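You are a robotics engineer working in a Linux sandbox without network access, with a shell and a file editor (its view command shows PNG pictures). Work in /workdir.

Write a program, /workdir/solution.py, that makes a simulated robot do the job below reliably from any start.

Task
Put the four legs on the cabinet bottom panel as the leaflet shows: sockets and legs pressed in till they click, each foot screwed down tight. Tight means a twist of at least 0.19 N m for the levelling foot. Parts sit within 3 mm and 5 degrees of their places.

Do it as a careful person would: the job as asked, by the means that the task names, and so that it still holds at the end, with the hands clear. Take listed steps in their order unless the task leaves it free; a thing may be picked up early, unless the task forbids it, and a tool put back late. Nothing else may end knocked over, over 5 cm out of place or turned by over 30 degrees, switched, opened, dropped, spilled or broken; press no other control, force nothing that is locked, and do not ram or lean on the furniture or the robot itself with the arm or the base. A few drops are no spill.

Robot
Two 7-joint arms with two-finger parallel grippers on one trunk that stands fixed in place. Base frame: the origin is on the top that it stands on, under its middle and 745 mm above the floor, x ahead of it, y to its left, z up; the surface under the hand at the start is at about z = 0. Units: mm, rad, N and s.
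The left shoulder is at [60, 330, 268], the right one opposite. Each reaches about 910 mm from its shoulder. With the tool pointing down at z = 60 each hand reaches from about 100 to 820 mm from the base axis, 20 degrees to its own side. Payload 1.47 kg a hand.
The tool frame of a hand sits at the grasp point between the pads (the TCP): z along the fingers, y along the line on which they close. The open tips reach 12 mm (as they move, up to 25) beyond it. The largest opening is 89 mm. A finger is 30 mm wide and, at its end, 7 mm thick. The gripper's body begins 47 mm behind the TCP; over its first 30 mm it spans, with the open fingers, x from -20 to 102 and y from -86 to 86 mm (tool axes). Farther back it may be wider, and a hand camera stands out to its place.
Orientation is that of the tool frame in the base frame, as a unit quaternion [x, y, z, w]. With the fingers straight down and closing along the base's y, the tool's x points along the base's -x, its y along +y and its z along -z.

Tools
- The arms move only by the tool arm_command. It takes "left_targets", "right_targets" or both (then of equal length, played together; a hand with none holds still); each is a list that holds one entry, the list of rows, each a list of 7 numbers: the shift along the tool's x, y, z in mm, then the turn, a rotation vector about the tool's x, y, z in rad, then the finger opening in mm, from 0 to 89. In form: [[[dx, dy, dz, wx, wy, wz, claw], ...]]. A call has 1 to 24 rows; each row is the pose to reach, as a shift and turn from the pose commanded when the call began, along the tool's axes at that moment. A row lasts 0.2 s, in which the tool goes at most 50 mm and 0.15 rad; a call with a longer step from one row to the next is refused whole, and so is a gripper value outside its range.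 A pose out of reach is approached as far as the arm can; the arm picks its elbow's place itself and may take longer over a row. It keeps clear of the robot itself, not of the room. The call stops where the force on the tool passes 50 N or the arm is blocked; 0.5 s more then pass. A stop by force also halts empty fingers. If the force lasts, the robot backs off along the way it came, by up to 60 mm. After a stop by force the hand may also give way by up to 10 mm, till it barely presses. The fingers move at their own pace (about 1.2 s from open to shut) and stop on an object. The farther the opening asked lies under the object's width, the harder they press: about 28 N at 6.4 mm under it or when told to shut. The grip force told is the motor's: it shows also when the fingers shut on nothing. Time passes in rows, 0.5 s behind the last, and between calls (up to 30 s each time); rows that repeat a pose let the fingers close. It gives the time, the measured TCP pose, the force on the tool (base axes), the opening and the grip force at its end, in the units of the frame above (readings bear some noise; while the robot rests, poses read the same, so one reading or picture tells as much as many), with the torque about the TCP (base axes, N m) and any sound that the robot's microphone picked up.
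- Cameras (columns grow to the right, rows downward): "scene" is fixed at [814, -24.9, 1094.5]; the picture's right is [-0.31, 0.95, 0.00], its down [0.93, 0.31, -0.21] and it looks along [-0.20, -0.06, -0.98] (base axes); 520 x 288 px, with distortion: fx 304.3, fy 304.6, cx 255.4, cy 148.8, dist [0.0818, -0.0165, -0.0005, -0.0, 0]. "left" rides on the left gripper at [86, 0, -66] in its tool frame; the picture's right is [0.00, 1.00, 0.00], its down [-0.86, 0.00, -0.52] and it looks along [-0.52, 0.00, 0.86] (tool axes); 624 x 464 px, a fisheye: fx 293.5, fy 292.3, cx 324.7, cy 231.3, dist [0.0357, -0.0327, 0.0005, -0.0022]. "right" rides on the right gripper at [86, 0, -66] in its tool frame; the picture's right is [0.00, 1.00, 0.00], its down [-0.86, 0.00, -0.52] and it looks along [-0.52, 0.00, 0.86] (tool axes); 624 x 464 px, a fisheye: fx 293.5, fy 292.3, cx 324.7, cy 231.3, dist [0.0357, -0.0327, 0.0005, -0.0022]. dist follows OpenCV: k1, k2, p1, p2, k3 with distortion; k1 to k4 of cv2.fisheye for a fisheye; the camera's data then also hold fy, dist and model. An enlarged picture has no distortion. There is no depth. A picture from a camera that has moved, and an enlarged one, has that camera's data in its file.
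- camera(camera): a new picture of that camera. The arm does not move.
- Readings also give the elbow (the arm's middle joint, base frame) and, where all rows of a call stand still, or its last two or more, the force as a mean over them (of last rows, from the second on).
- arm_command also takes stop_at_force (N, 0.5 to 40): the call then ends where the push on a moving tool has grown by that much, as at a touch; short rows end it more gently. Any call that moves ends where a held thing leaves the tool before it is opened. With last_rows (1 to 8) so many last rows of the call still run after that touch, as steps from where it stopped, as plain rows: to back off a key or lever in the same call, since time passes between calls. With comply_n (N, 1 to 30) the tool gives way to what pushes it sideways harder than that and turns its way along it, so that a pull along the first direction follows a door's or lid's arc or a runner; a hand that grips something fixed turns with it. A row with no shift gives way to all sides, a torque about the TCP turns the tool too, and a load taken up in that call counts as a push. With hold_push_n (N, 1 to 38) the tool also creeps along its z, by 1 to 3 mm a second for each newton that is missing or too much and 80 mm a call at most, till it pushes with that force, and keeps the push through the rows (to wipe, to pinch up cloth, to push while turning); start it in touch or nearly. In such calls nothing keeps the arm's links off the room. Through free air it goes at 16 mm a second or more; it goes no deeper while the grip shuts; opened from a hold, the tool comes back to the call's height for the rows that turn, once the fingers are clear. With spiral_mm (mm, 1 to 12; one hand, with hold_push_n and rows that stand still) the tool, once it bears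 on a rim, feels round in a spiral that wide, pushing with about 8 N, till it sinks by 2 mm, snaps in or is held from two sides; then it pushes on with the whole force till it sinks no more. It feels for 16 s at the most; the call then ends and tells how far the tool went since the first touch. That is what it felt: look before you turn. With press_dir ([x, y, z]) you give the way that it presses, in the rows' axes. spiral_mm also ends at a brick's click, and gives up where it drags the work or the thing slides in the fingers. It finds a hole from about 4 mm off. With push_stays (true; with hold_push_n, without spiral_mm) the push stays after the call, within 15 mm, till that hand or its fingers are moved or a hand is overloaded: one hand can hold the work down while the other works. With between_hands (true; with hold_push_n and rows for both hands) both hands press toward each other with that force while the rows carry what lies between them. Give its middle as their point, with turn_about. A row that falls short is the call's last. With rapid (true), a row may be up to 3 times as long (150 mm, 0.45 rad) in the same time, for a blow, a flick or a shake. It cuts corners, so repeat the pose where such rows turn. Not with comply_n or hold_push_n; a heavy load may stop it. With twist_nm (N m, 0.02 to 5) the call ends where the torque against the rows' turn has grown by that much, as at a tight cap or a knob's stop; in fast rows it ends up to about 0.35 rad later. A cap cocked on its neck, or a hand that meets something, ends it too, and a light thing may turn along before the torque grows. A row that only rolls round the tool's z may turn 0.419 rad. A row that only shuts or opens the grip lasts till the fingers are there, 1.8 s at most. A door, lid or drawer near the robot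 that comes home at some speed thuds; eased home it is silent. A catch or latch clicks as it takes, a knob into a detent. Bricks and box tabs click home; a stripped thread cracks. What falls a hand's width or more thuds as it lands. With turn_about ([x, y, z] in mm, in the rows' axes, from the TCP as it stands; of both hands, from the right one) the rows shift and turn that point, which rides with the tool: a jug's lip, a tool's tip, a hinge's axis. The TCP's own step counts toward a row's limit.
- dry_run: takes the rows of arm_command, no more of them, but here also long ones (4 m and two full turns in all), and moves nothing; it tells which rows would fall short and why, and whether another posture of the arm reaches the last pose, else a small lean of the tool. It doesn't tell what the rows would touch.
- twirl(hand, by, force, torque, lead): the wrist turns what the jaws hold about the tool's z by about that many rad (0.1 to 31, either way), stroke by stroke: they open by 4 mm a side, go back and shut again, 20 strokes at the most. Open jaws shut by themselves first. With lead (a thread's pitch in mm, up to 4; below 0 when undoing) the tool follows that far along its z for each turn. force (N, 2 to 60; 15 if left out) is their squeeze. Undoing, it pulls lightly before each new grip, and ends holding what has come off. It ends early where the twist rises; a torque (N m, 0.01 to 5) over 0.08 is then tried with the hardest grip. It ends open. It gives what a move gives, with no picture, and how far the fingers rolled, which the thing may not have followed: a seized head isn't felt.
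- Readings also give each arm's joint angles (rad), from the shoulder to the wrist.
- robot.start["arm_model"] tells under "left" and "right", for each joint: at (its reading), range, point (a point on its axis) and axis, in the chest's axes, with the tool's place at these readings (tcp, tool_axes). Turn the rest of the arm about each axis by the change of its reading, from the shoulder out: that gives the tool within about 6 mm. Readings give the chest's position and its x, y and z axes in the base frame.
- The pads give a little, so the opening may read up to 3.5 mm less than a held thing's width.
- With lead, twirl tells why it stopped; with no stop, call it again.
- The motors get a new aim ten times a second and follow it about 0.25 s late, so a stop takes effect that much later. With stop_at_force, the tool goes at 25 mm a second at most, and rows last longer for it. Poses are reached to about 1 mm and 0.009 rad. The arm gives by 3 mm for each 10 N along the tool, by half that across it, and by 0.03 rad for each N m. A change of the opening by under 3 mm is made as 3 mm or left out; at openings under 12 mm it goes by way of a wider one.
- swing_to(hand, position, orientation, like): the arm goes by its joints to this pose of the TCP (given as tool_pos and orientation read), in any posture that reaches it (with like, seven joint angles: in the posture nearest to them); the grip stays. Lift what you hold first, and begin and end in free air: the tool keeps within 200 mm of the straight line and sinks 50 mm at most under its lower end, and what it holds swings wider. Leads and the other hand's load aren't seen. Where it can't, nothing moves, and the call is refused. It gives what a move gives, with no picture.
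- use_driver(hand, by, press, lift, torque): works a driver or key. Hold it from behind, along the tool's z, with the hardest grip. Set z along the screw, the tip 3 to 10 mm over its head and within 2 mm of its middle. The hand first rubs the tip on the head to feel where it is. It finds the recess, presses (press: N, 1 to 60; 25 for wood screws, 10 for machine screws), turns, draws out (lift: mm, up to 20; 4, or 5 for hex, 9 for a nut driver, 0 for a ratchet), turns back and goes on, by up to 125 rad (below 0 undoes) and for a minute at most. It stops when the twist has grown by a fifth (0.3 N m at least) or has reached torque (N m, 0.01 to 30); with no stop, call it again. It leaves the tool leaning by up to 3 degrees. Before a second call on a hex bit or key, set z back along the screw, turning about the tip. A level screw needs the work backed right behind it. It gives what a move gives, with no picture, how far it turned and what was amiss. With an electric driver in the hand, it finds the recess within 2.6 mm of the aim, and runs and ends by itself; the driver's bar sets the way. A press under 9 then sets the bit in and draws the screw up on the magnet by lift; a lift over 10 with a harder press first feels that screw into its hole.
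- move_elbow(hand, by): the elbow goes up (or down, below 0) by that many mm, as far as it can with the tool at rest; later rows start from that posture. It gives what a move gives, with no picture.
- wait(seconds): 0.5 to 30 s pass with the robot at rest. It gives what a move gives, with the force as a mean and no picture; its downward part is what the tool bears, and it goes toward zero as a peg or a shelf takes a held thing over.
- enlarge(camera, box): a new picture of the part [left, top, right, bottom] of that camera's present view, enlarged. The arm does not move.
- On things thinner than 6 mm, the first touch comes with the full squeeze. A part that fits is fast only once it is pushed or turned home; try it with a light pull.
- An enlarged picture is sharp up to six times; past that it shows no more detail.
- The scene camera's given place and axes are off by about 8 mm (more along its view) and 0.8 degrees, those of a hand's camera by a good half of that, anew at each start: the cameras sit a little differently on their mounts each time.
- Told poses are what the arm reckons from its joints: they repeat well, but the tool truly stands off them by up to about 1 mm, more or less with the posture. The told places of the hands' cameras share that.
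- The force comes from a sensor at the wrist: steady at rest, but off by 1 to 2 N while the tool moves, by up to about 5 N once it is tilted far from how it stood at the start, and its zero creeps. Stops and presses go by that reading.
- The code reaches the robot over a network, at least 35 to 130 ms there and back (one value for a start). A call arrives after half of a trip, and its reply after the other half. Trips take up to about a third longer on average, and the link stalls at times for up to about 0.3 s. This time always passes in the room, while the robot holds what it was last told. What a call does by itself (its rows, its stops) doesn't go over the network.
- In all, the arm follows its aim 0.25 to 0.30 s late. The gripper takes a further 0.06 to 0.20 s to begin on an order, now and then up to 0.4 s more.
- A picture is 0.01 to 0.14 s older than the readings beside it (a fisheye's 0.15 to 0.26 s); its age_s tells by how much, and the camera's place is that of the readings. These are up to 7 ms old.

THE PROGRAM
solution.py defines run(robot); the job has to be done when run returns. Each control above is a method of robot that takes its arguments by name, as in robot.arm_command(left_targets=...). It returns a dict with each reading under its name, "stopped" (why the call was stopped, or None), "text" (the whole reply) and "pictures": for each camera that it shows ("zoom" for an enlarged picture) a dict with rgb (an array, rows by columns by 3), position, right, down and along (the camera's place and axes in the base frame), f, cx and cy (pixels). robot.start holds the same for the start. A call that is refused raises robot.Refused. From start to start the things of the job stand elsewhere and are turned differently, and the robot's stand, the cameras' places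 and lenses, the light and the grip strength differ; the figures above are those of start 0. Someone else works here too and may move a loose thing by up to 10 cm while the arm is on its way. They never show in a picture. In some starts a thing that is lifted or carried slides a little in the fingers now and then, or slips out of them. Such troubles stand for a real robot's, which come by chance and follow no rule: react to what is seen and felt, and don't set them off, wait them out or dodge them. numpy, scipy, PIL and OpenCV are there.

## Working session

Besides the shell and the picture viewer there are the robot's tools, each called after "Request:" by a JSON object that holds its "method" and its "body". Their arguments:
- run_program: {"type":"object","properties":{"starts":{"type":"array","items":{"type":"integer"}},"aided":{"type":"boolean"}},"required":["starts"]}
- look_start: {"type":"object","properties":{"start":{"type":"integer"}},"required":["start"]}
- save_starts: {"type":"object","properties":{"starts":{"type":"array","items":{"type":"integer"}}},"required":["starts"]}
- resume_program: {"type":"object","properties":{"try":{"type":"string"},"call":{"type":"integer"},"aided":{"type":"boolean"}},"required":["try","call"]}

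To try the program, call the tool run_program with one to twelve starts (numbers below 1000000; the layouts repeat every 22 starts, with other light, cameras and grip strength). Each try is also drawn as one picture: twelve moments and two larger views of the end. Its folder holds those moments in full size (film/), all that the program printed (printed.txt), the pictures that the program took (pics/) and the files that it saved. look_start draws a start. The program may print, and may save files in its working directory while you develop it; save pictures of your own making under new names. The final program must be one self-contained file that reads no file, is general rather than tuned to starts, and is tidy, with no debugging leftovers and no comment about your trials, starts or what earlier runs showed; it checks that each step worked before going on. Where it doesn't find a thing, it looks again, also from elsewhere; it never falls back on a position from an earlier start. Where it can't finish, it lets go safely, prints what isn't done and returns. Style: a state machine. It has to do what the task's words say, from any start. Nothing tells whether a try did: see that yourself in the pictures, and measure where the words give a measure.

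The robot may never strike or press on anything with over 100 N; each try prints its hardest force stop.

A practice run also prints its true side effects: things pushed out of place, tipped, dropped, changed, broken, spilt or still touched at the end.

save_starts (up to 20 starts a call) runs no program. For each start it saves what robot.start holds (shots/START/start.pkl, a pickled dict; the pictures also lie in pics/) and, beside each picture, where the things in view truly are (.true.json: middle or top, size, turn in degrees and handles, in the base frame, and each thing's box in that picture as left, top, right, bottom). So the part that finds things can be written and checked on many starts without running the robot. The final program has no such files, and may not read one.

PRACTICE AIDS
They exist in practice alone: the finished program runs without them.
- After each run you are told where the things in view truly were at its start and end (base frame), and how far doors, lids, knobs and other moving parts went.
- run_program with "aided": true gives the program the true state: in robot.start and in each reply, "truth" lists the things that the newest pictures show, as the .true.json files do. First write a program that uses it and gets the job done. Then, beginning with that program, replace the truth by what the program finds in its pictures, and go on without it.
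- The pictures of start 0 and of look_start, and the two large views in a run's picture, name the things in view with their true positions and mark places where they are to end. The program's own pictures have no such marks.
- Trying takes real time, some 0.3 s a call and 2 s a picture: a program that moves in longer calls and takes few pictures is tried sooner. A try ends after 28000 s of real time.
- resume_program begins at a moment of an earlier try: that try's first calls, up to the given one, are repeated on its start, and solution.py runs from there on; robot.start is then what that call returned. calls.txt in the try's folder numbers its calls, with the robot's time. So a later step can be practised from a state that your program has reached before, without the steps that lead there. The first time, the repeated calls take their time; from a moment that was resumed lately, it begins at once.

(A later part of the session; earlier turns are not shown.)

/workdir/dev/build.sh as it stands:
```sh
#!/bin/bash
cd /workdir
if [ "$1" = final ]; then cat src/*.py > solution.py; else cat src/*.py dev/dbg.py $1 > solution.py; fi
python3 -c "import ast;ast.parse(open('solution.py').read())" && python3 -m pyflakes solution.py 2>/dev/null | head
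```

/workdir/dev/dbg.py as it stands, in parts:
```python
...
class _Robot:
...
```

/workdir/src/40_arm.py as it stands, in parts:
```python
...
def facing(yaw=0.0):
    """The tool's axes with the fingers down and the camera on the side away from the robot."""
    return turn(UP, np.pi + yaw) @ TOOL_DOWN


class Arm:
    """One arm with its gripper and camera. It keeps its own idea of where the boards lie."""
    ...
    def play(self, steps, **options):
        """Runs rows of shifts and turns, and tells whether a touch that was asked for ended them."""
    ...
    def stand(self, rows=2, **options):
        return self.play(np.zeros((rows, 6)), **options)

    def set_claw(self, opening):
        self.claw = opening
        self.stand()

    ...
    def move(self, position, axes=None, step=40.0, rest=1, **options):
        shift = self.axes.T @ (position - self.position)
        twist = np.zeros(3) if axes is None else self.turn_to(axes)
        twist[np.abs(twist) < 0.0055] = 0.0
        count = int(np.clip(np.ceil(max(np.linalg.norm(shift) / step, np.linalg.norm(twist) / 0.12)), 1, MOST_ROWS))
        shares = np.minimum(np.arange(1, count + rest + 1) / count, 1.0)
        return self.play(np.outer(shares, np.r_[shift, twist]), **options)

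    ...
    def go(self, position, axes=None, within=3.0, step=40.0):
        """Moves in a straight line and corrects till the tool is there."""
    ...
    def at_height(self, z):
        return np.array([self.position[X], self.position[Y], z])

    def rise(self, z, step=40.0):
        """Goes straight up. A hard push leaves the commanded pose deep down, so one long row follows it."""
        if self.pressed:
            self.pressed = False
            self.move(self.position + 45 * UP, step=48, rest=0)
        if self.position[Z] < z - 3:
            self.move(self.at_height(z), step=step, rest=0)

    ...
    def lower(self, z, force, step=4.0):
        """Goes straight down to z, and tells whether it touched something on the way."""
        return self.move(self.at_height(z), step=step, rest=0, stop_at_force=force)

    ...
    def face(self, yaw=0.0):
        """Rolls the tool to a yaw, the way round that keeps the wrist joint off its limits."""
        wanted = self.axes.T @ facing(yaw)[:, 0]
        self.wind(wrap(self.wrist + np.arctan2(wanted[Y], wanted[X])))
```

```bash
cd /workdir; cat > /tmp/x.py <<'E'

def run(robot):
    robot=_Robot(robot)
    arm=Arm(robot,'right')
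    top = 159.7 if arm.position[Y]>-270 else 150.0
    axis=[563.4,-243.7] if top>155 else [565.8,-294.9]
    arm.claw=68; arm.face(); arm.go([*axis,top+30],facing(),within=1)
    def tell(tag):
        r=robot.camera(camera='right')
        print(tag,arm.position,arm.force,arm.gap,arm.last_sound,[(t['name'][-4:],t['centre'],t['yaw']) for t in r['truth'] if 'centre' in t and np.hypot(t['centre'][0]-axis[0],t['centre'][1]-axis[1])<20 and 'sock' not in t['name']])
    for lift,force,sweep in ((0,23,0),(0,30,-4),(12,23,0),(12,36,-4)):
        arm.claw=68
        arm.go([*axis,top+30],facing(),within=1)
        arm.lower(top-1,3); arm.go([*axis,top-1],within=.5)
        for c in (60,57,0): arm.set_claw(c)
        arm.last_sound=None
        z=arm.position[Z]
        if lift:
            arm.move(arm.at_height(z+lift),step=3)
            arm.lower(z-2,4,step=2)
        arm.play(np.outer(np.clip(np.arange(16)-3,0,12)/12,[sweep,0,0,0,0,0]),hold_push_n=force); arm.pressed=True; tell(f'pushed {lift,force,sweep}')
        arm.set_claw(75); tell('   open')
        arm.rise(top+30)
        if arm.clicked: return
    arm.claw=0
    arm.go([*axis,top+32],facing(),within=1); arm.stand()
    arm.lower(top+10,3,step=2)
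    arm.play(np.outer(np.clip(np.arange(16)-3,0,12)/12,[-3,0,0,0,0,0]),hold_push_n=30); arm.pressed=True; tell('tips')
    arm.rise(top+50); tell('   off')
E
dev/build.sh /tmp/x.py
```

```text
(no output)
```

Request:
{"method": "resume_program", "body": {"try": "041_start41", "call": 454, "aided": true}}

```text
start 41: the program ran to its end; ended at 703 s after 48 calls; force stops 0; side effects: none; picture: runs/046_start41/film.png
truly, at the start (base frame, mm): leg socket middle [578.0, -537.0, 31.0], turned 88.0 degrees; cabinet leg middle [388.0, -530.0, 59.0], turned 88.0 degrees; levelling foot middle [483.0, -534.0, 27.0], turned 88.0 degrees; leg socket middle [581.0, -445.0, 31.0], turned 88.0 degrees; cabinet leg middle [392.0, -438.0, 59.0], turned 88.0 degrees; levelling foot middle [486.0, -442.0, 27.0], turned 88.0 degrees; leg socket middle [560.0, 189.0, 31.0], turned 91.0 degrees; cabinet leg middle [370.0, 185.0, 59.0], turned 91.0 degrees; levelling foot middle [465.0, 187.0, 27.0], turned 91.0 degrees; leg socket middle [558.0, 281.0, 31.0], turned 91.0 degrees; cabinet leg middle [368.0, 277.0, 59.0], turned 91.0 degrees; levelling foot middle [463.0, 279.0, 27.0], turned 91.0 degrees; cabinet base leaflet middle [191.0, -52.0, 133.0], turned 87.0 degrees; leg holder middle [464.0, 233.0, 11.0], turned 91.0 degrees; cabinet bottom panel middle [485.0, -125.0, 9.0], turned 90.0 degrees; leg holder middle [485.0, -488.0, 11.0], turned 88.0 degrees
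truly, at the end (base frame, mm): leg socket middle [405.0, -295.0, 27.0], turned 90.0 degrees; cabinet leg middle [405.0, -295.0, 79.0], turned 90.0 degrees; levelling foot middle [483.0, -534.0, 27.0], turned 88.0 degrees; leg socket middle [565.0, -295.0, 27.0], turned 90.0 degrees; cabinet leg middle [565.0, -295.0, 79.0], turned 43.0 degrees; levelling foot middle [565.0, -295.0, 129.0], turned 57.0 degrees; leg socket middle [565.0, 45.0, 27.0], turned 90.0 degrees; cabinet leg middle [565.0, 44.0, 79.0], turned 90.0 degrees; levelling foot middle [565.0, 44.0, 129.0], turned 96.0 degrees; leg socket middle [405.0, 44.0, 27.0], turned 90.0 degrees; cabinet leg middle [405.0, 45.0, 79.0], turned 90.0 degrees; levelling foot middle [405.0, 45.0, 129.0], turned 98.0 degrees; cabinet bottom panel middle [485.0, -125.0, 9.0], turned 90.0 degrees; leg holder middle [485.0, -488.0, 11.0], turned 88.0 degrees; leg holder middle [464.0, 233.0, 11.0], turned 91.0 degrees; cabinet base leaflet middle [191.0, -52.0, 133.0], turned 87.0 degrees
pushed (0, 23, 0) [ 570.6 -294.9  148.3] [-3.6 -0.8 22.6] 55.2 None [(' leg', [567.0, -295.0, 79.0], 44.0), ('foot', [569.0, -295.0, 129.0], 58.0)]
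   open [ 570.  -295.1  147.7] [ 0.2 -0.1 -0.5] 74.4 None [(' leg', [565.0, -295.0, 79.0], 44.0), ('foot', [565.0, -295.0, 129.0], 58.0)]
pushed (0, 30, -4) [ 568.1 -294.8  141.4] [-3.4 -1.6 26.8] 54.8 None [(' leg', [566.0, -295.0, 79.0], 43.0), ('foot', [567.0, -295.0, 129.0], 57.0)]
   open [ 567.9 -295.1  140.3] [ 0.3 -0.1 -0.4] 75.2 None [(' leg', [566.0, -295.0, 79.0], 43.0), ('foot', [566.0, -295.0, 129.0], 57.0)]
pushed (12, 23, 0) [ 571.  -294.7  149.1] [-3.1 -0.9 22.8] 54.8 None [(' leg', [567.0, -295.0, 79.0], 43.0), ('foot', [570.0, -295.0, 129.0], 57.0)]
   open [ 570.7 -294.8  150.6] [ 0.3  0.  -0.6] 74.4 None [(' leg', [565.0, -295.0, 80.0], 42.0), ('foot', [565.0, -295.0, 130.0], 56.0)]
pushed (12, 36, -4) [ 567.5 -295.1  117.6] [-3.5 -0.5 22.3] 58.0 snap [(' leg', [565.0, -295.0, 79.0], 43.0), ('foot', [565.0, -295.0, 129.0], 57.0)]
   open [ 567.6 -295.   118.1] [ 0.2 -0.2 -0.6] 74.4 snap [(' leg', [565.0, -295.0, 79.0], 43.0), ('foot', [565.0, -295.0, 129.0], 57.0)]
```

Request:
{"method": "resume_program", "body": {"try": "041_start39", "call": 418, "aided": true}}

```text
start 39: the program ran to its end; ended at 639 s after 61 calls; force stops 0; side effects: none; picture: runs/047_start39/film.png
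truly, at the start (base frame, mm): leg socket middle [580.0, -471.0, 31.0], turned 90.0 degrees; cabinet leg middle [390.0, -471.0, 59.0], turned 90.0 degrees; levelling foot middle [485.0, -471.0, 27.0], turned 90.0 degrees; leg socket middle [580.0, -379.0, 31.0], turned 90.0 degrees; cabinet leg middle [390.0, -379.0, 59.0], turned 90.0 degrees; levelling foot middle [485.0, -379.0, 27.0], turned 90.0 degrees; leg socket middle [548.0, 241.0, 31.0], turned 89.0 degrees; cabinet leg middle [358.0, 246.0, 59.0], turned 89.0 degrees; levelling foot middle [453.0, 243.0, 27.0], turned 89.0 degrees; leg socket middle [550.0, 333.0, 31.0], turned 89.0 degrees; cabinet leg middle [361.0, 338.0, 59.0], turned 89.0 degrees; levelling foot middle [456.0, 335.0, 27.0], turned 89.0 degrees; cabinet base leaflet middle [226.0, -202.0, 133.0], turned 92.0 degrees; cabinet bottom panel middle [485.0, -75.0, 9.0], turned 90.0 degrees; leg holder middle [454.0, 289.0, 11.0], turned 89.0 degrees; leg holder middle [485.0, -425.0, 11.0], turned 90.0 degrees
truly, at the end (base frame, mm): leg socket middle [404.0, -244.0, 27.0], turned 90.0 degrees; cabinet leg middle [404.0, -245.0, 79.0], turned 90.0 degrees; levelling foot middle [485.0, -471.0, 27.0], turned 90.0 degrees; leg socket middle [564.0, -244.0, 27.0], turned 90.0 degrees; cabinet leg middle [564.0, -244.0, 79.0], turned 95.0 degrees; levelling foot middle [564.0, -244.0, 137.0], turned 96.0 degrees; leg socket middle [564.0, 95.0, 27.0], turned 90.0 degrees; cabinet leg middle [564.0, 96.0, 79.0], turned 90.0 degrees; levelling foot middle [564.0, 96.0, 129.0], turned 95.0 degrees; leg socket middle [404.0, 95.0, 27.0], turned 90.0 degrees; cabinet leg middle [403.0, 95.0, 79.0], turned 90.0 degrees; levelling foot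 middle [403.0, 95.0, 129.0], turned 97.0 degrees; cabinet bottom panel middle [484.0, -75.0, 9.0], turned 90.0 degrees; leg holder middle [485.0, -425.0, 11.0], turned 90.0 degrees; leg holder middle [454.0, 289.0, 11.0], turned 89.0 degrees; cabinet base leaflet middle [226.0, -202.0, 133.0], turned 92.0 degrees
pushed (0, 23, 0) [ 567.6 -243.6  157. ] [-3.8 -1.1 22.9] 55.5 None [(' leg', [566.0, -244.0, 79.0], 90.0), ('foot', [568.0, -244.0, 138.0], 90.0)]
   open [ 566.9 -244.   158.6] [ 0.1 -0.1  0.6] 75.1 None [(' leg', [564.0, -245.0, 80.0], 91.0), ('foot', [564.0, -245.0, 139.0], 91.0)]
pushed (0, 30, -4) [ 565.4 -243.6  154.4] [-3.6 -2.1 29.3] 55.5 None [(' leg', [565.0, -244.0, 79.0], 91.0), ('foot', [566.0, -244.0, 137.0], 91.0)]
   open [ 565.1 -243.7  153.5] [ 0.1 -0.1  0.9] 75.1 None [(' leg', [564.0, -244.0, 79.0], 91.0), ('foot', [564.0, -244.0, 137.0], 91.0)]
pushed (12, 23, 0) [ 568.5 -243.6  159.6] [-3.8 -1.5 23. ] 55.5 None [(' leg', [566.0, -244.0, 79.0], 92.0), ('foot', [569.0, -244.0, 138.0], 91.0)]
   open [ 568.1 -243.7  161.2] [-0.1 -0.3  0.7] 75.1 None [(' leg', [564.0, -244.0, 80.0], 93.0), ('foot', [564.0, -244.0, 139.0], 93.0)]
pushed (12, 36, -4) [ 563.6 -243.6  127.4] [ 2.6 -0.5 12.2] 59.6 None [(' leg', [564.0, -244.0, 79.0], 95.0), ('foot', [563.0, -244.0, 138.0], 96.0)]
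   open [ 563.3 -243.8  127.4] [ 0.1 -0.5  0.9] 74.7 None [(' leg', [564.0, -244.0, 79.0], 95.0), ('foot', [564.0, -244.0, 137.0], 96.0)]
tips [ 565.1 -243.3  182.9] [-5.1 -2.2 30.2] 0.0 None [(' leg', [565.0, -244.0, 78.0], 95.0), ('foot', [565.0, -244.0, 137.0], 96.0)]
   off [ 561.  -243.3  208.3] [-0.1 -0.4  0.8] 0.0 None [(' leg', [564.0, -244.0, 79.0], 95.0), ('foot', [564.0, -244.0, 137.0], 96.0)]
```

```bash
cd /workdir; cat > /tmp/x.py <<'E'

def run(robot):
    robot=_Robot(robot)
    arm=Arm(robot,'right')
    top = 159.7 if arm.position[Y]>-270 else 150.0
    axis=[563.4,-243.7] if top>155 else [565.8,-294.9]
    arm.claw=68; arm.face(); arm.go([*axis,top+30],facing(),within=1)
    def tell(tag):
        r=robot.camera(camera='right')
        print(tag,arm.position,arm.force,arm.gap,arm.last_sound,[(t['centre'],t['tilt']) for t in r['truth'] if 'centre' in t and np.hypot(t['centre'][0]-axis[0],t['centre'][1]-axis[1])<20 and 'sock' not in t['name']])
    for lift in (0,12):
        arm.claw=68
        arm.go([*axis,top+30],facing(),within=1)
        arm.lower(top-1,3); arm.go([*axis,top-1],within=.5)
        for c in (60,57,0): arm.set_claw(c)
        arm.last_sound=None
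        z=arm.position[Z]
        if lift:
            arm.move(arm.at_height(z+lift),step=3)
            arm.lower(z-2,4,step=2)
        for k in range(5):
            arm.play(np.outer([.5,1,1,1],[-1.3,0,2.2,0,0,0])); tell(f'pushed {lift} {k}')
            if arm.clicked or arm.force[Z]>29: break
        arm.pressed=True
        arm.set_claw(75); tell('   open')
        arm.rise(top+30)
        if arm.clicked: return
E
dev/build.sh /tmp/x.py
```

```text
(no output)
```

Request:
{"method": "resume_program", "body": {"try": "041_start41", "call": 454, "aided": true}}

```text
start 41: the program ran to its end; ended at 675 s after 40 calls; force stops 0; side effects: none; picture: runs/048_start41/film.png
truly, at the start (base frame, mm): leg socket middle [578.0, -537.0, 31.0], turned 88.0 degrees; cabinet leg middle [388.0, -530.0, 59.0], turned 88.0 degrees; levelling foot middle [483.0, -534.0, 27.0], turned 88.0 degrees; leg socket middle [581.0, -445.0, 31.0], turned 88.0 degrees; cabinet leg middle [392.0, -438.0, 59.0], turned 88.0 degrees; levelling foot middle [486.0, -442.0, 27.0], turned 88.0 degrees; leg socket middle [560.0, 189.0, 31.0], turned 91.0 degrees; cabinet leg middle [370.0, 185.0, 59.0], turned 91.0 degrees; levelling foot middle [465.0, 187.0, 27.0], turned 91.0 degrees; leg socket middle [558.0, 281.0, 31.0], turned 91.0 degrees; cabinet leg middle [368.0, 277.0, 59.0], turned 91.0 degrees; levelling foot middle [463.0, 279.0, 27.0], turned 91.0 degrees; cabinet base leaflet middle [191.0, -52.0, 133.0], turned 87.0 degrees; leg holder middle [464.0, 233.0, 11.0], turned 91.0 degrees; cabinet bottom panel middle [485.0, -125.0, 9.0], turned 90.0 degrees; leg holder middle [485.0, -488.0, 11.0], turned 88.0 degrees
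truly, at the end (base frame, mm): leg socket middle [405.0, -295.0, 27.0], turned 90.0 degrees; cabinet leg middle [405.0, -295.0, 79.0], turned 90.0 degrees; levelling foot middle [483.0, -534.0, 27.0], turned 88.0 degrees; leg socket middle [565.0, -295.0, 27.0], turned 90.0 degrees; cabinet leg middle [565.0, -295.0, 80.0], turned 44.0 degrees; levelling foot middle [565.0, -295.0, 130.0], turned 58.0 degrees; leg socket middle [565.0, 45.0, 27.0], turned 90.0 degrees; cabinet leg middle [565.0, 44.0, 79.0], turned 90.0 degrees; levelling foot middle [565.0, 44.0, 129.0], turned 96.0 degrees; leg socket middle [405.0, 44.0, 27.0], turned 90.0 degrees; cabinet leg middle [405.0, 45.0, 79.0], turned 90.0 degrees; levelling foot middle [405.0, 45.0, 129.0], turned 98.0 degrees; cabinet bottom panel middle [485.0, -125.0, 9.0], turned 90.0 degrees; leg holder middle [485.0, -488.0, 11.0], turned 88.0 degrees; leg holder middle [464.0, 233.0, 11.0], turned 91.0 degrees; cabinet base leaflet middle [191.0, -52.0, 133.0], turned 87.0 degrees
pushed 0 0 [ 565.6 -295.1  149.4] [ 0.4 -0.7  4.5] 55.2 None [([565.0, -295.0, 79.0], 0), ([565.0, -295.0, 129.0], 0)]
pushed 0 1 [ 565.4 -295.2  149.4] [ 0.6 -0.2  7.1] 55.2 None [([565.0, -295.0, 79.0], 0), ([564.0, -295.0, 129.0], 0)]
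pushed 0 2 [ 564.8 -295.3  149.4] [ 1.7 -0.2  9.6] 55.2 None [([564.0, -295.0, 79.0], 1), ([564.0, -295.0, 129.0], 1)]
pushed 0 3 [ 564.6 -295.2  149.4] [ 1.7 -1.1 12.4] 55.2 None [([564.0, -295.0, 79.0], 1), ([564.0, -295.0, 129.0], 1)]
pushed 0 4 [ 564.4 -295.3  149.4] [ 1.6 -0.7 16.4] 55.2 None [([564.0, -295.0, 79.0], 1), ([564.0, -295.0, 129.0], 1)]
   open [ 564.3 -295.3  149.6] [ 0.3 -0.2 -0.5] 74.8 None [([565.0, -295.0, 79.0], 0), ([565.0, -295.0, 129.0], 0)]
pushed 12 0 [ 565.2 -295.2  151.1] [ 1.5 -0.1  2.8] 55.2 None [([564.0, -295.0, 80.0], 0), ([564.0, -295.0, 130.0], 0)]
pushed 12 1 [ 564.9 -295.3  151.1] [1.8 0.1 5.2] 55.2 None [([564.0, -295.0, 80.0], 1), ([564.0, -295.0, 130.0], 1)]
pushed 12 2 [ 564.2 -295.2  150.7] [2.7 0.1 7.5] 55.2 None [([564.0, -295.0, 80.0], 1), ([563.0, -295.0, 130.0], 1)]
pushed 12 3 [ 564.2 -295.2  150.6] [ 1.9  0.  10.4] 55.2 None [([564.0, -295.0, 80.0], 1), ([563.0, -295.0, 130.0], 1)]
pushed 12 4 [ 563.5 -295.1  150.6] [ 2.3 -0.5 13. ] 55.2 None [([564.0, -295.0, 80.0], 1), ([563.0, -295.0, 130.0], 1)]
   open [ 563.8 -295.   151. ] [ 0.2 -0.1 -0.5] 74.8 None [([565.0, -295.0, 80.0], 0), ([565.0, -295.0, 130.0], 0)]
```

Request:
{"method": "resume_program", "body": {"try": "041_start39", "call": 418, "aided": true}}

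```text
start 39: the program ran to its end; ended at 595 s after 41 calls; force stops 0; side effects: none; picture: runs/049_start39/film.png
truly, at the start (base frame, mm): leg socket middle [580.0, -471.0, 31.0], turned 90.0 degrees; cabinet leg middle [390.0, -471.0, 59.0], turned 90.0 degrees; levelling foot middle [485.0, -471.0, 27.0], turned 90.0 degrees; leg socket middle [580.0, -379.0, 31.0], turned 90.0 degrees; cabinet leg middle [390.0, -379.0, 59.0], turned 90.0 degrees; levelling foot middle [485.0, -379.0, 27.0], turned 90.0 degrees; leg socket middle [548.0, 241.0, 31.0], turned 89.0 degrees; cabinet leg middle [358.0, 246.0, 59.0], turned 89.0 degrees; levelling foot middle [453.0, 243.0, 27.0], turned 89.0 degrees; leg socket middle [550.0, 333.0, 31.0], turned 89.0 degrees; cabinet leg middle [361.0, 338.0, 59.0], turned 89.0 degrees; levelling foot middle [456.0, 335.0, 27.0], turned 89.0 degrees; cabinet base leaflet middle [226.0, -202.0, 133.0], turned 92.0 degrees; cabinet bottom panel middle [485.0, -75.0, 9.0], turned 90.0 degrees; leg holder middle [454.0, 289.0, 11.0], turned 89.0 degrees; leg holder middle [485.0, -425.0, 11.0], turned 90.0 degrees
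truly, at the end (base frame, mm): leg socket middle [404.0, -244.0, 27.0], turned 90.0 degrees; cabinet leg middle [404.0, -245.0, 79.0], turned 90.0 degrees; levelling foot middle [485.0, -471.0, 27.0], turned 90.0 degrees; leg socket middle [564.0, -244.0, 27.0], turned 90.0 degrees; cabinet leg middle [564.0, -245.0, 80.0], turned 89.0 degrees; levelling foot middle [564.0, -245.0, 139.0], turned 89.0 degrees; leg socket middle [563.0, 95.0, 27.0], turned 90.0 degrees; cabinet leg middle [563.0, 96.0, 79.0], turned 90.0 degrees; levelling foot middle [563.0, 96.0, 129.0], turned 95.0 degrees; leg socket middle [403.0, 95.0, 27.0], turned 90.0 degrees; cabinet leg middle [403.0, 95.0, 79.0], turned 90.0 degrees; levelling foot middle [403.0, 95.0, 129.0], turned 97.0 degrees; cabinet bottom panel middle [484.0, -75.0, 9.0], turned 90.0 degrees; leg holder middle [485.0, -425.0, 11.0], turned 90.0 degrees; leg holder middle [454.0, 289.0, 11.0], turned 89.0 degrees; cabinet base leaflet middle [226.0, -202.0, 133.0], turned 92.0 degrees
pushed 0 0 [ 562.8 -243.4  158.3] [ 0.7 -0.4  3.8] 55.5 None [([564.0, -244.0, 80.0], 0), ([563.0, -244.0, 139.0], 0)]
pushed 0 1 [ 562.3 -243.5  157.9] [ 0.9 -0.5  6.1] 55.5 None [([563.0, -244.0, 80.0], 0), ([563.0, -244.0, 139.0], 0)]
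pushed 0 2 [ 561.8 -243.6  157.9] [ 1.2 -0.4  8.5] 55.5 None [([563.0, -244.0, 80.0], 1), ([563.0, -244.0, 139.0], 1)]
pushed 0 3 [ 561.2 -243.4  158.2] [ 1.6 -1.  10.8] 55.5 None [([563.0, -244.0, 80.0], 1), ([562.0, -244.0, 139.0], 1)]
pushed 0 4 [ 560.7 -243.3  158. ] [ 1.2 -1.1 15.2] 55.5 None [([563.0, -244.0, 80.0], 1), ([562.0, -244.0, 139.0], 1)]
   open [ 560.9 -243.7  157.4] [ 0.3 -0.3  0.8] 75.1 None [([564.0, -245.0, 80.0], 0), ([564.0, -245.0, 139.0], 0)]
pushed 12 0 [ 563.1 -243.8  158.8] [ 0.6 -0.4  3.9] 55.5 None [([564.0, -244.0, 80.0], 0), ([564.0, -244.0, 139.0], 0)]
pushed 12 1 [ 562.6 -243.9  158.8] [ 0.7 -0.3  6.4] 55.5 None [([564.0, -244.0, 80.0], 0), ([563.0, -244.0, 139.0], 0)]
pushed 12 2 [ 562.3 -244.   158.7] [1.2 0.  8.7] 55.5 None [([563.0, -244.0, 80.0], 1), ([563.0, -244.0, 139.0], 1)]
pushed 12 3 [ 561.8 -243.8  158.6] [ 2.  -0.5 11.1] 55.5 None [([563.0, -244.0, 80.0], 1), ([562.0, -244.0, 139.0], 1)]
pushed 12 4 [ 561.2 -243.4  158.5] [ 1.  -1.1 14.2] 55.5 None [([563.0, -244.0, 80.0], 1), ([562.0, -244.0, 139.0], 1)]
   open [ 561.3 -243.5  159. ] [ 0.3 -0.1  0.7] 75.1 None [([564.0, -245.0, 80.0], 0), ([564.0, -245.0, 139.0], 0)]
```

```bash
cd /workdir && wc -l src/*.py && cat src/10_head.py src/20_shapes.py && cat dev/build.sh dev/dbg.py
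```

```text
   47 src/10_head.py
   98 src/20_shapes.py
  222 src/30_vision.py
  144 src/40_arm.py
  417 src/50_job.py
  928 total
"""Fits four sockets, four legs and four levelling feet to a cabinet's bottom panel.

Lengths are in mm, angles in rad and forces in N. A pose of a thing is the array
[x, y, z, yaw, pitch, roll] of the middle of its top face in the base frame.
"""
import re
from collections import Counter
from dataclasses import dataclass
from enum import Enum, auto

import cv2
import numpy as np
from scipy import ndimage
from scipy.optimize import least_squares
from scipy.spatial.transform import Rotation

X, Y, Z, YAW, PITCH, ROLL = range(6)
UP = np.array([0.0, 0.0, 1.0])
TOOL_DOWN = np.diag([-1.0, 1.0, -1.0])


def turn(axis, angle):
    return Rotation.from_rotvec(np.asarray(axis, float) * angle).as_matrix()


def wrap(angle, period=2 * np.pi):
    return (angle + period / 2) % period - period / 2


def pose_at(x, y, z, yaw=0.0):
    return np.array([x, y, z, yaw, 0.0, 0.0])


def axes_of(pose):
    return Rotation.from_euler("ZYX", pose[3:]).as_matrix()


def spot_on(pose, x, y, z):
    """The upright pose at (x, y) in the axes of a board and at height z."""
    spot = pose[:3] + axes_of(pose) @ [x, y, 0.0]
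    return pose_at(spot[X], spot[Y], z, pose[YAW])


def apart(a, b):
    return float(np.hypot(a[X] - b[X], a[Y] - b[Y]))


# ---------------------------------------------------------------- shapes

BRIGHTER, DARKER, EITHER = 1, -1, 0   # how the picture changes outward across an edge
NEAR, FAR, ALL = 1, -1, 0             # on which side of a thing an edge shows


def edge_rows(points, outward, tangent, change, side=ALL, weight=1.0):
    """One row for each point of an edge: place, outward, tangent, change, side, weight."""
    count = len(points)
    return np.c_[points, np.broadcast_to(outward, (count, 3)), np.broadcast_to(tangent, (count, 3)),
                 np.tile([change, side, weight], (count, 1))]


def ring(radius, z, change, side=ALL, weight=1.0, x=0.0, y=0.0, count=48):
    angles = np.arange(count) * 2 * np.pi / count
    outward = np.c_[np.cos(angles), np.sin(angles), np.zeros(count)]
    return edge_rows(radius * outward + [x, y, z], outward, np.cross(UP, outward), change, side, weight)


def border(half_x, half_y, z, change, side=ALL, corner=0.0, count=16):
    """The outline of a rectangle with rounded corners."""
    points, outward = [], []
    half = np.array([half_x, half_y, 0.0])
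    for quarter in range(4):
        normal = turn(UP, quarter * np.pi / 2)[:, 0]
        along = np.cross(UP, normal)
        straight = abs(along @ half) - corner
        for share in np.linspace(-0.94, 0.94, count):
            points.append(normal * half + along * share * straight)
            outward.append(normal)
        for angle in np.linspace(0.2, 1.37, 5 if corner else 0):
            slant = np.cos(angle) * normal + np.sin(angle) * along
            points.append((normal + along) * (half - corner) + corner * slant)
            outward.append(slant)
    return edge_rows(np.array(points) + z * UP, outward, np.cross(UP, outward), change, side)


@dataclass
class Shape:
    """The edges of a thing, and the round bodies (radius, low z, high z) that can hide them."""
    parts: list
    bodies: tuple = ()
    flank: int = None
    channel: str = "light"

    def edges(self, eye):
        """The rows of the edges that an eye at this place in the shape's axes sees."""
        rows = np.vstack(self.parts + self.flanks(eye))
        points, sight = rows[:, :3], eye - rows[:, :3]
        seen = np.sign(np.sum(rows[:, 3:6] * sight, 1)) * rows[:, 10] >= 0
        rise = np.where(np.abs(sight[:, 2]) < 1e-6, 1e-6, sight[:, 2])
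        nearest = -np.sum(points[:, :2] * sight[:, :2], 1) / np.sum(sight[:, :2] ** 2 + 1e-9, 1)
        for radius, low, high in self.bodies:
            enter, leave = np.sort([(low - points[:, 2]) / rise, (high - points[:, 2]) / rise], 0)
            enter = np.maximum(enter, 0.0)
            passing = points[:, :2] + sight[:, :2] * np.clip(nearest, enter, leave)[:, None]
            seen &= (leave <= enter) | (np.linalg.norm(passing, axis=1) > radius - 0.3)
        return rows[seen]

    def flanks(self, eye):
        """The lines along which the round bodies stand out from their background."""
        lines = []
        for radius, low, high in self.bodies if self.flank is not None else ():
            distance = np.hypot(eye[0], eye[1])
            if distance < 2 * radius or high - low < 8:
                continue
            heights = np.arange(low + 2, high, 3.0)
            for sign in (1, -1):
                angle = np.arctan2(eye[1], eye[0]) + sign * np.arccos(radius / distance)
                outward = np.array([np.cos(angle), np.sin(angle), 0.0])
                lines.append(edge_rows(radius * outward + np.outer(heights, UP), outward, UP, self.flank))
        return lines


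PANEL_TOP, PANEL_HALF = 18.0, (132.0, 230.0)
HOLDER_TOP, HOLDER_HALF = 22.0, (135.0, 90.0)
CORNER_X, CORNER_Y, PIN_Y, HOLE_RADIUS = 80.0, 170.0, 16.0, 4.8
SLOT_Y = 46.0

PANEL = Shape([border(*PANEL_HALF, 0, DARKER, count=30)])
HOLDER = Shape([border(*HOLDER_HALF, 0, DARKER, FAR), border(*HOLDER_HALF, -HOLDER_TOP, DARKER, NEAR)],
               channel="wood")
BARE_PANEL = Shape([border(*PANEL_HALF, 0, DARKER, FAR, count=30)]
                   + [ring(HOLE_RADIUS, 0, BRIGHTER, x=x, y=y + pin, count=16) for x in (-CORNER_X, CORNER_X)
                      for y in (-CORNER_Y, CORNER_Y) for pin in (-PIN_Y, PIN_Y)])
HOLE_PAIR = Shape([ring(HOLE_RADIUS, 0, BRIGHTER, y=y, count=24) for y in (-PIN_Y, PIN_Y)])
SOCKET = Shape([ring(17.35, 0, BRIGHTER, weight=0.7), ring(16.25, -1.2, BRIGHTER, FAR, 0.7),
                ring(20.5, 0, DARKER, NEAR), ring(21.3, -0.7, EITHER, FAR, 0.5),
                border(26, 28.9, -23, BRIGHTER, FAR, 13, 10), border(25.6, 29.3, -28, BRIGHTER, NEAR, 13, 10)],
               bodies=((21.5, -23, -2),))
LEG = Shape([ring(17.4, 0, EITHER, weight=1.5), ring(13.2, 0, BRIGHTER, weight=0.6),
             ring(12.2, -1.15, BRIGHTER, FAR, 0.6), ring(20.25, -85, BRIGHTER, NEAR, 0.7)],
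            bodies=((17.4, -82, -2), (20.25, -85, -82)), flank=BRIGHTER)
FOOT = Shape([ring(22.15, 0, BRIGHTER, FAR), ring(20.9, -0.6, DARKER, FAR), ring(26.6, 0.35, DARKER, NEAR, 0.7),
              ring(26.95, -0.15, EITHER, FAR, 0.7), ring(27.65, -13.4, EITHER, NEAR, 0.5)],
             bodies=((26.0, -14, -2),))


#!/bin/bash
cd /workdir
if [ "$1" = final ]; then cat src/*.py > solution.py; else cat src/*.py dev/dbg.py $1 > solution.py; fi
python3 -c "import ast;ast.parse(open('solution.py').read())" && python3 -m pyflakes solution.py 2>/dev/null | head


# ================= development logging (not part of the final program)
import pickle as _pickle
np.set_printoptions(precision=2, suppress=True, linewidth=250)
_D = dict(state='', task='', views=[], calls=0, truth={})
_LOG = open('log.txt', 'w')
def _log(*a):
    print(*a, file=_LOG, flush=True)
def _tell(truth):
    out = []
    for t in truth or []:
        if 'centre' in t: out.append((t['name'], t['centre'], t.get('yaw'), t.get('tilt')))
    return out
class _Robot:
    def __init__(s, r): s.r = r; s.start = r.start; s.Refused = r.Refused
    def __getattr__(s, n):
        f = getattr(s.r, n)
        def call(**k):
            r = f(**k); _D['calls'] += 1; _D['reply'] = r
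            if n == 'arm_command':
                h = 'left' if 'left_targets' in k else 'right'; rows = k[h + '_targets'][0]
                o = {a: b for a, b in k.items() if 'targets' not in a}
                R = Rotation.from_quat(r[h + '_orientation']).as_matrix()
                _log(f"  #{_D['calls']} {r['time_s']} {h[0]} n{len(rows)} {np.array(rows[-1])} {o or ''} -> {r[h+'_tool_pos']} tilt{np.round(R[:2,2]*1000).astype(int)} F{r[h+'_force']} T{r[h+'_wrist_torque']} g{r[h+'_finger_gap']} j7 {r[h+'_joint angles'][6]:.2f} e[{r[h+'_joint angles'][0]:.2f} {r[h+'_joint angles'][1]:.2f} {r[h+'_joint angles'][2]:.2f}]",
                     (r['stopped'] or '')[:110], 'HEARD ' + str(r['heard']) if r.get('heard') else '')
            elif r.get('heard'): _log('  HEARD', n, r['heard'])
            if r.get('heard') and r['heard'] != 'snap': print('heard', r['heard'], _D['state'], _D['task'], '#', _D['calls'])
            return r
        return call
_look = Arm.look
def _lk(self):
    v = _look(self); r = _D['reply']; p = r['pictures'][self.name]
    import cv2 as _c
    n = len(_D['views'])
    job = _D['job']
    meta = dict(n=n, call=_D['calls'], state=_D['state'], task=_D['task'], arm=self.name, mount=self.mount.copy(), gap=self.gap, position=self.position, axes=self.axes,
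                pic={k: p[k] for k in p if k != 'rgb'}, truth=_tell(r.get('truth')), hold=None if job.hold is None else (job.hold.offset.copy(), job.hold.axes.copy()),
                part=job.part, seat=job.seat, panel=None if self.panel is None else self.panel.copy(), holder=self.holder)
    _D['views'].append(meta)
    _pickle.dump(_D['views'], open('views.pkl', 'wb'))
    near = [t for t in meta['truth'] if np.hypot(t[1][0] - self.position[0], t[1][1] - self.position[1]) < 45]
    _log(f"  #{_D['calls']} look {n} {self.name}", near or '')
    return v
Arm.look = _lk
_locate = locate
_refit = refit_held
def refit_held(view, shape, pose, free):
    m = _refit(view, shape, pose, free)
    d = m.pose - pose
    _log('     held moved', d[:3], np.degrees(d[3:]), 'share %.2f' % m.share)
    if np.abs(d[:3]).max() > 2.2 or np.abs(d[3:]).max() > .025 or m.share < .55: print('held moved', _D['task'], '#', _D['calls'], d[:3], np.degrees(d[3:]), round(m.share, 2))
    return m
def locate(view, shape, pose, span, free=(X, Y), rises=(0.0,)):
    m = _locate(view, shape, pose, span, free, rises)
    if _D['state'] == 'tighten': _log('     off centre', round(view.in_tool(m.pose[:3])[Y] - _D['job'].knob_centred, 2))
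    name = [k for k, v in globals().items() if v is shape]
    _log('     locate', name[:1], m.pose[:3], np.degrees(m.pose[3:]), 'moved', (m.pose - pose)[:3], 'share %.2f' % m.share)
    return m
_fb = find_boards
def find_boards(*a):
    ms = _fb(*a); _log('     boards', [(m.pose[:4], round(m.share, 2)) for m in ms]); return ms
_cal = calibrate
def calibrate(*a):
    r = _cal(*a); _log('     calibrate', r and (r[0][:3], r[0][3:] * 1000, r[1])); return r
def _wrap_state(name):
    f = getattr(Job, name)
    def g(self):
        _D.update(state=name, task=str(self.task), job=self); _log(name.upper(), self.task)
        try: return f(self)
        except Setback as e:
            _log('SETBACK', e); print('  in', name, '#', _D['calls']); raise
    setattr(Job, name, g)
for _s in State:
    if _s is not State.END: _wrap_state(_s.name.lower())
_run = run
def run(robot):
    _run(_Robot(robot)); print('calls', _D['calls'], 'looks', len(_D['views']))
```

```bash
cd /workdir && cat src/30_vision.py
```

```text
# ---------------------------------------------------------------- seeing

CAMERA_IN_TOOL = np.array([86.0, 0.0, -66.0])
CAMERA_AXES_IN_TOOL = np.array([[0.0, 1.0, 0.0], [-0.8562, 0.0, -0.5167], [-0.5167, 0.0, 0.8562]])


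class View:
    """A picture of a hand camera. mount is that camera's shift and turn off its told place."""

    def __init__(self, picture, mount, gap):
        u, _, vt = np.linalg.svd(np.array([picture["right"], picture["down"], picture["along"]], float))
        self.told_axes, self.told_origin = u @ vt, np.array(picture["position"], float)
        self.focal = np.array([picture["f"], picture["fy"]])
        self.centre = np.array([picture["cx"], picture["cy"]])
        self.dist = np.array(picture["dist"], float)
        self.gap = gap
        self.set_mount(mount)
        self.rgb = np.asarray(picture["rgb"], np.float32)
        soft = cv2.GaussianBlur(self.rgb, (0, 0), 0.7)
        soft /= np.percentile(soft, 90)
        self.channels = {"light": soft.mean(2), "wood": soft[..., 0] - soft[..., 2],
                         "glow": cv2.GaussianBlur(soft.mean(2), (0, 0), 1.5) + 0.12}

    def set_mount(self, mount):
        self.origin = self.told_origin + mount[:3] @ self.told_axes
        self.axes = Rotation.from_rotvec(mount[3:]).as_matrix().T @ self.told_axes

    def project(self, points):
        ahead = (points - self.origin) @ self.axes.T
        off_axis = np.hypot(ahead[..., 0], ahead[..., 1]) + 1e-9
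        angle = np.arctan2(off_axis, ahead[..., 2])
        bent = angle * np.polyval([*self.dist[::-1], 1.0], angle ** 2)
        return self.centre + self.focal * ahead[..., :2] * (bent / off_axis)[..., None]

    def in_tool(self, point):
        """A point in the tool's frame, reckoned from the camera alone, which repeats best."""
        return CAMERA_IN_TOOL + (point - self.told_origin) @ self.told_axes.T @ CAMERA_AXES_IN_TOOL

    def shows(self, points):
        """Which points lie in the picture, and neither behind a finger nor behind the gripper's body."""
        pixels = self.project(points)
        inside = (np.linalg.norm(pixels - self.centre, axis=-1) < 300) & (pixels[..., 1] > 4) & (pixels[..., 1] < 410)
        eye = self.in_tool(self.origin)
        sight = self.in_tool(points) - eye + 1e-9
        for side in (1, -1):
            box = np.array([[-17, side * (self.gap / 2 - 0.5), -47], [17, side * (self.gap / 2 + 30), 26]])
            cuts = np.sort([(box[0] - eye) / sight, (box[1] - eye) / sight], 0)
            inside &= cuts[0].max(-1) > np.minimum(cuts[1].min(-1), 1.0)
        return inside

    def sample(self, channel, pixels, order=1):
        return ndimage.map_coordinates(self.channels[channel], [pixels[..., 1], pixels[..., 0]],
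                                       order=order, mode="nearest")

    def outline(self, shape, pose):
        """The shape's edges in view: their rows, places in the base frame and normals in the picture."""
        axes = axes_of(pose)
        rows = shape.edges(axes.T @ (self.origin - pose[:3]))
        points = pose[:3] + rows[:, :3] @ axes.T
        shown = self.shows(points)
        rows, points = rows[shown], points[shown]
        pixels = self.project(points)
        along = self.project(points + 0.1 * rows[:, 6:9] @ axes.T) - pixels
        across = self.project(points + 0.1 * rows[:, 3:6] @ axes.T) - pixels
        normals = along[:, ::-1] * [1, -1] / (np.linalg.norm(along, axis=1)[:, None] + 1e-12)
        normals *= np.where(np.sum(normals * across, 1) < 0, -1, 1)[:, None]
        return rows, points, normals, shown.mean()


FAINT_EDGE = 0.012   # the least change a pixel that counts as an edge


@dataclass
class Match:
    pose: np.ndarray
    share: float   # of the outline that lies on edges of the picture


def search(view, shape, pose, span, step=1.0, rises=(0.0,)):
    """The shift of a pose, within span and by one of the rises, at which the outline shows most clearly."""
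    rows, points, normals, _ = view.outline(shape, pose)
    if len(rows) < 12:
        return pose
    steps = np.arange(-span, span + 0.1, step)
    shifts = np.array([[dx, dy, dz] for dx in steps for dy in steps for dz in rises])
    pixels = view.project(points + shifts[:, None])
    slope = view.sample(shape.channel, pixels + normals) - view.sample(shape.channel, pixels - normals)
    slope = np.where(rows[:, 9] == EITHER, np.abs(slope), slope * rows[:, 9]) / view.sample("glow", pixels)
    score = (slope / (np.abs(slope) + 0.1)) @ rows[:, 11]
    return pose + np.r_[shifts[score.argmax()], 0, 0, 0]


def nearest_edges(view, channel, pixels, normals, change, reach):
    """How far along each normal the picture's nearest clear edge lies, and how strong it is."""
    offsets = np.arange(-reach - 1.0, reach + 1.01, 0.25)
    profile = view.sample(channel, pixels[:, None] + normals[:, None] * offsets[:, None], order=3)
    slope = np.gradient(profile, 0.25, axis=1) / view.sample("glow", pixels)[:, None]
    slope = np.where(change[:, None] == EITHER, np.abs(slope), slope * change[:, None])
    left, middle, right = slope[:, :-2], slope[:, 1:-1], slope[:, 2:]
    peaks = np.where((middle >= left) & (middle > right) & (middle > 0), middle, 0.0)
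    best = (np.sqrt(peaks) * np.exp(-0.5 * (offsets[1:-1] / (0.7 * reach)) ** 2)).argmax(1)
    pick = np.arange(len(best)), best
    bend = np.minimum(left[pick] - 2 * middle[pick] + right[pick], -1e-9)
    return offsets[1:-1][best] + np.clip(0.125 * (left[pick] - right[pick]) / bend, -0.2, 0.2), peaks[pick]


class Trace:
    """The picture's edges that lie nearest to a shape's outline."""

    def __init__(self, view, shape, pose, reach):
        rows, points, self.normals, in_view = view.outline(shape, pose)
        self.view, self.points, self.weights = view, rows[:, :3], rows[:, 11]
        self.usable = len(rows) >= 12 and in_view > 0.3
        if self.usable:
            pixels = view.project(points)
            offsets, self.strength = nearest_edges(view, shape.channel, pixels, self.normals, rows[:, 9], reach)
            self.found = pixels + self.normals * offsets[:, None]
            self.trust = self.weights * np.clip(self.strength / (3 * FAINT_EDGE) - 0.2, 0, 1)

    def misses(self, pose):
        pixels = self.view.project(pose[:3] + self.points @ axes_of(pose).T)
        return np.sum((pixels - self.found) * self.normals, 1)

    def share(self, pose):
        on_edge = (np.abs(self.misses(pose)) < 0.8) & (self.strength > FAINT_EDGE)
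        return float(on_edge @ self.weights / self.weights.sum())


def fit(view, shape, pose, free=(X, Y), reaches=(2.5, 1.5, 1.5)):
    """Moves the free parts of a pose till the shape's outline lies on the picture's edges."""
    units = np.diag([1, 1, 1, 0.02, 0.02, 0.02])[list(free)]
    for reach in reaches:
        trace = Trace(view, shape, pose, reach)
        if not trace.usable:
            return Match(pose, 0.0)
        slopes = np.array([trace.misses(pose + 0.01 * unit) - trace.misses(pose) for unit in units]) / 0.01
        for _ in range(6):
            misses = trace.misses(pose)
            weighted = slopes * trace.trust / (1 + (misses / (0.3 * reach)) ** 2)
            pose = pose - np.linalg.solve(weighted @ slopes.T + 0.05 * np.eye(len(units)), weighted @ misses) @ units
    return Match(pose, trace.share(pose))


def locate(view, shape, pose, span, free=(X, Y), rises=(0.0,)):
    return fit(view, shape, search(view, shape, pose, span, rises=rises), free)


def refit_held(view, shape, pose, free):
    """Where a held thing is now: it may have slid along the pads, or tipped between them."""
    free, reaches = (*free, Z), (3, 2, 1.5, 1.5)
    best = fit(view, shape, pose, (*free, PITCH), reaches)
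    if best.share < 0.62:
        for pitch in np.radians([0, -5, 5, -10, 10, -16, 16, -22, 22]):
            tipped = pose + pitch * np.eye(6)[PITCH]
            start = search(view, shape, tipped, 8, 2.0, np.arange(-12.0, 5.0, 2.0))
            best = max(best, fit(view, shape, start, (*free, PITCH), reaches), key=lambda match: match.share)
    if abs(best.pose[PITCH] - pose[PITCH]) < 0.02:
        return fit(view, shape, np.r_[best.pose[:PITCH], pose[PITCH:]], free)
    return best


TABLE_X, TABLE_Y, MAP_STEP = (170.0, 830.0), (-800.0, 700.0), 3.0


def fit_board(view, shape, rough):
    near = search(view, shape, rough, 21, 1.5, (-12, -8, -4, 0, 4, 8, 12))
    return fit(view, shape, near, (X, Y, Z, YAW), (6, 4, 2.5, 2))


def find_boards(view, shape, half, top):
    """The places, best first, where a rectangular board stands out from the table."""
    xs, ys = np.arange(*TABLE_X, MAP_STEP), np.arange(*TABLE_Y, MAP_STEP)
    ground = np.stack([*np.meshgrid(xs, ys, indexing="ij"), np.full((len(xs), len(ys)), top)], -1)
    shown = view.shows(ground).astype(np.float32)
    plan = view.sample(shape.channel, view.project(ground)).astype(np.float32) * shown
    reach = np.ceil((np.hypot(*half) + 20) / MAP_STEP)
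    grid = np.stack(np.meshgrid(*[np.arange(-reach, reach + 1) * MAP_STEP] * 2, indexing="ij"), -1)
    best, best_yaw = np.full(plan.shape, -np.inf), np.zeros(plan.shape)
    for yaw in np.radians(np.arange(-45, 46, 3)):
        beyond = (np.abs(grid @ turn(UP, yaw)[:2, :2]) - half).max(-1)
        means = []
        for band in ((beyond > -15) & (beyond < 0), (beyond > 0) & (beyond < 15)):
            kernel = (band / band.sum()).astype(np.float32)
            cover = cv2.filter2D(shown, -1, kernel, borderType=cv2.BORDER_CONSTANT)
            means.append(cv2.filter2D(plan, -1, kernel, borderType=cv2.BORDER_CONSTANT) / (cover + 1e-3))
        score = np.where(cover > 0.6, (means[0] - means[1]) * np.sqrt(np.abs(cover)), -np.inf)
        best_yaw[score > best] = yaw
        best = np.maximum(best, score)
    matches = []
    for _ in range(3):
        i, j = np.unravel_index(best.argmax(), best.shape)
        if best[i, j] < 0.03:
            break
        matches.append(fit_board(view, shape, pose_at(xs[i], ys[j], top, best_yaw[i, j])))
        best[np.hypot(ground[..., 0] - xs[i], ground[..., 1] - ys[j]) < 120] = -np.inf
    return sorted(matches, key=lambda match: -match.share)


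def calibrate(views, rough):
    """The camera's mount and the panel's pose that explain the bare panel in all views, or None."""
    traces = []
    for view in views:
        match = fit(view, BARE_PANEL, fit_board(view, BARE_PANEL, rough).pose, range(6))
        if match.share > 0.75:
            traces.append(Trace(view, BARE_PANEL, match.pose, 1.5))
    if len(traces) < 4:
        return None
    usual = np.array([4, 4, 6, 0.008, 0.008, 0.008])

    def misses(guess):
        panel = pose_at(*guess[6:8], PANEL_TOP, guess[8])
        for trace in traces:
            trace.view.set_mount(guess[:6])
        return np.concatenate([guess[:6] / usual] + [trace.misses(panel) * np.sqrt(trace.trust) for trace in traces])

    result = least_squares(misses, np.r_[np.zeros(6), rough[[X, Y, YAW]]], x_scale=np.r_[usual, 4, 4, 0.01],
                           loss="soft_l1", f_scale=0.3)
    if np.percentile(np.abs(misses(result.x)), 75) > 0.8:
        return None
    return result.x[:6], pose_at(*result.x[6:8], PANEL_TOP, result.x[8])
```

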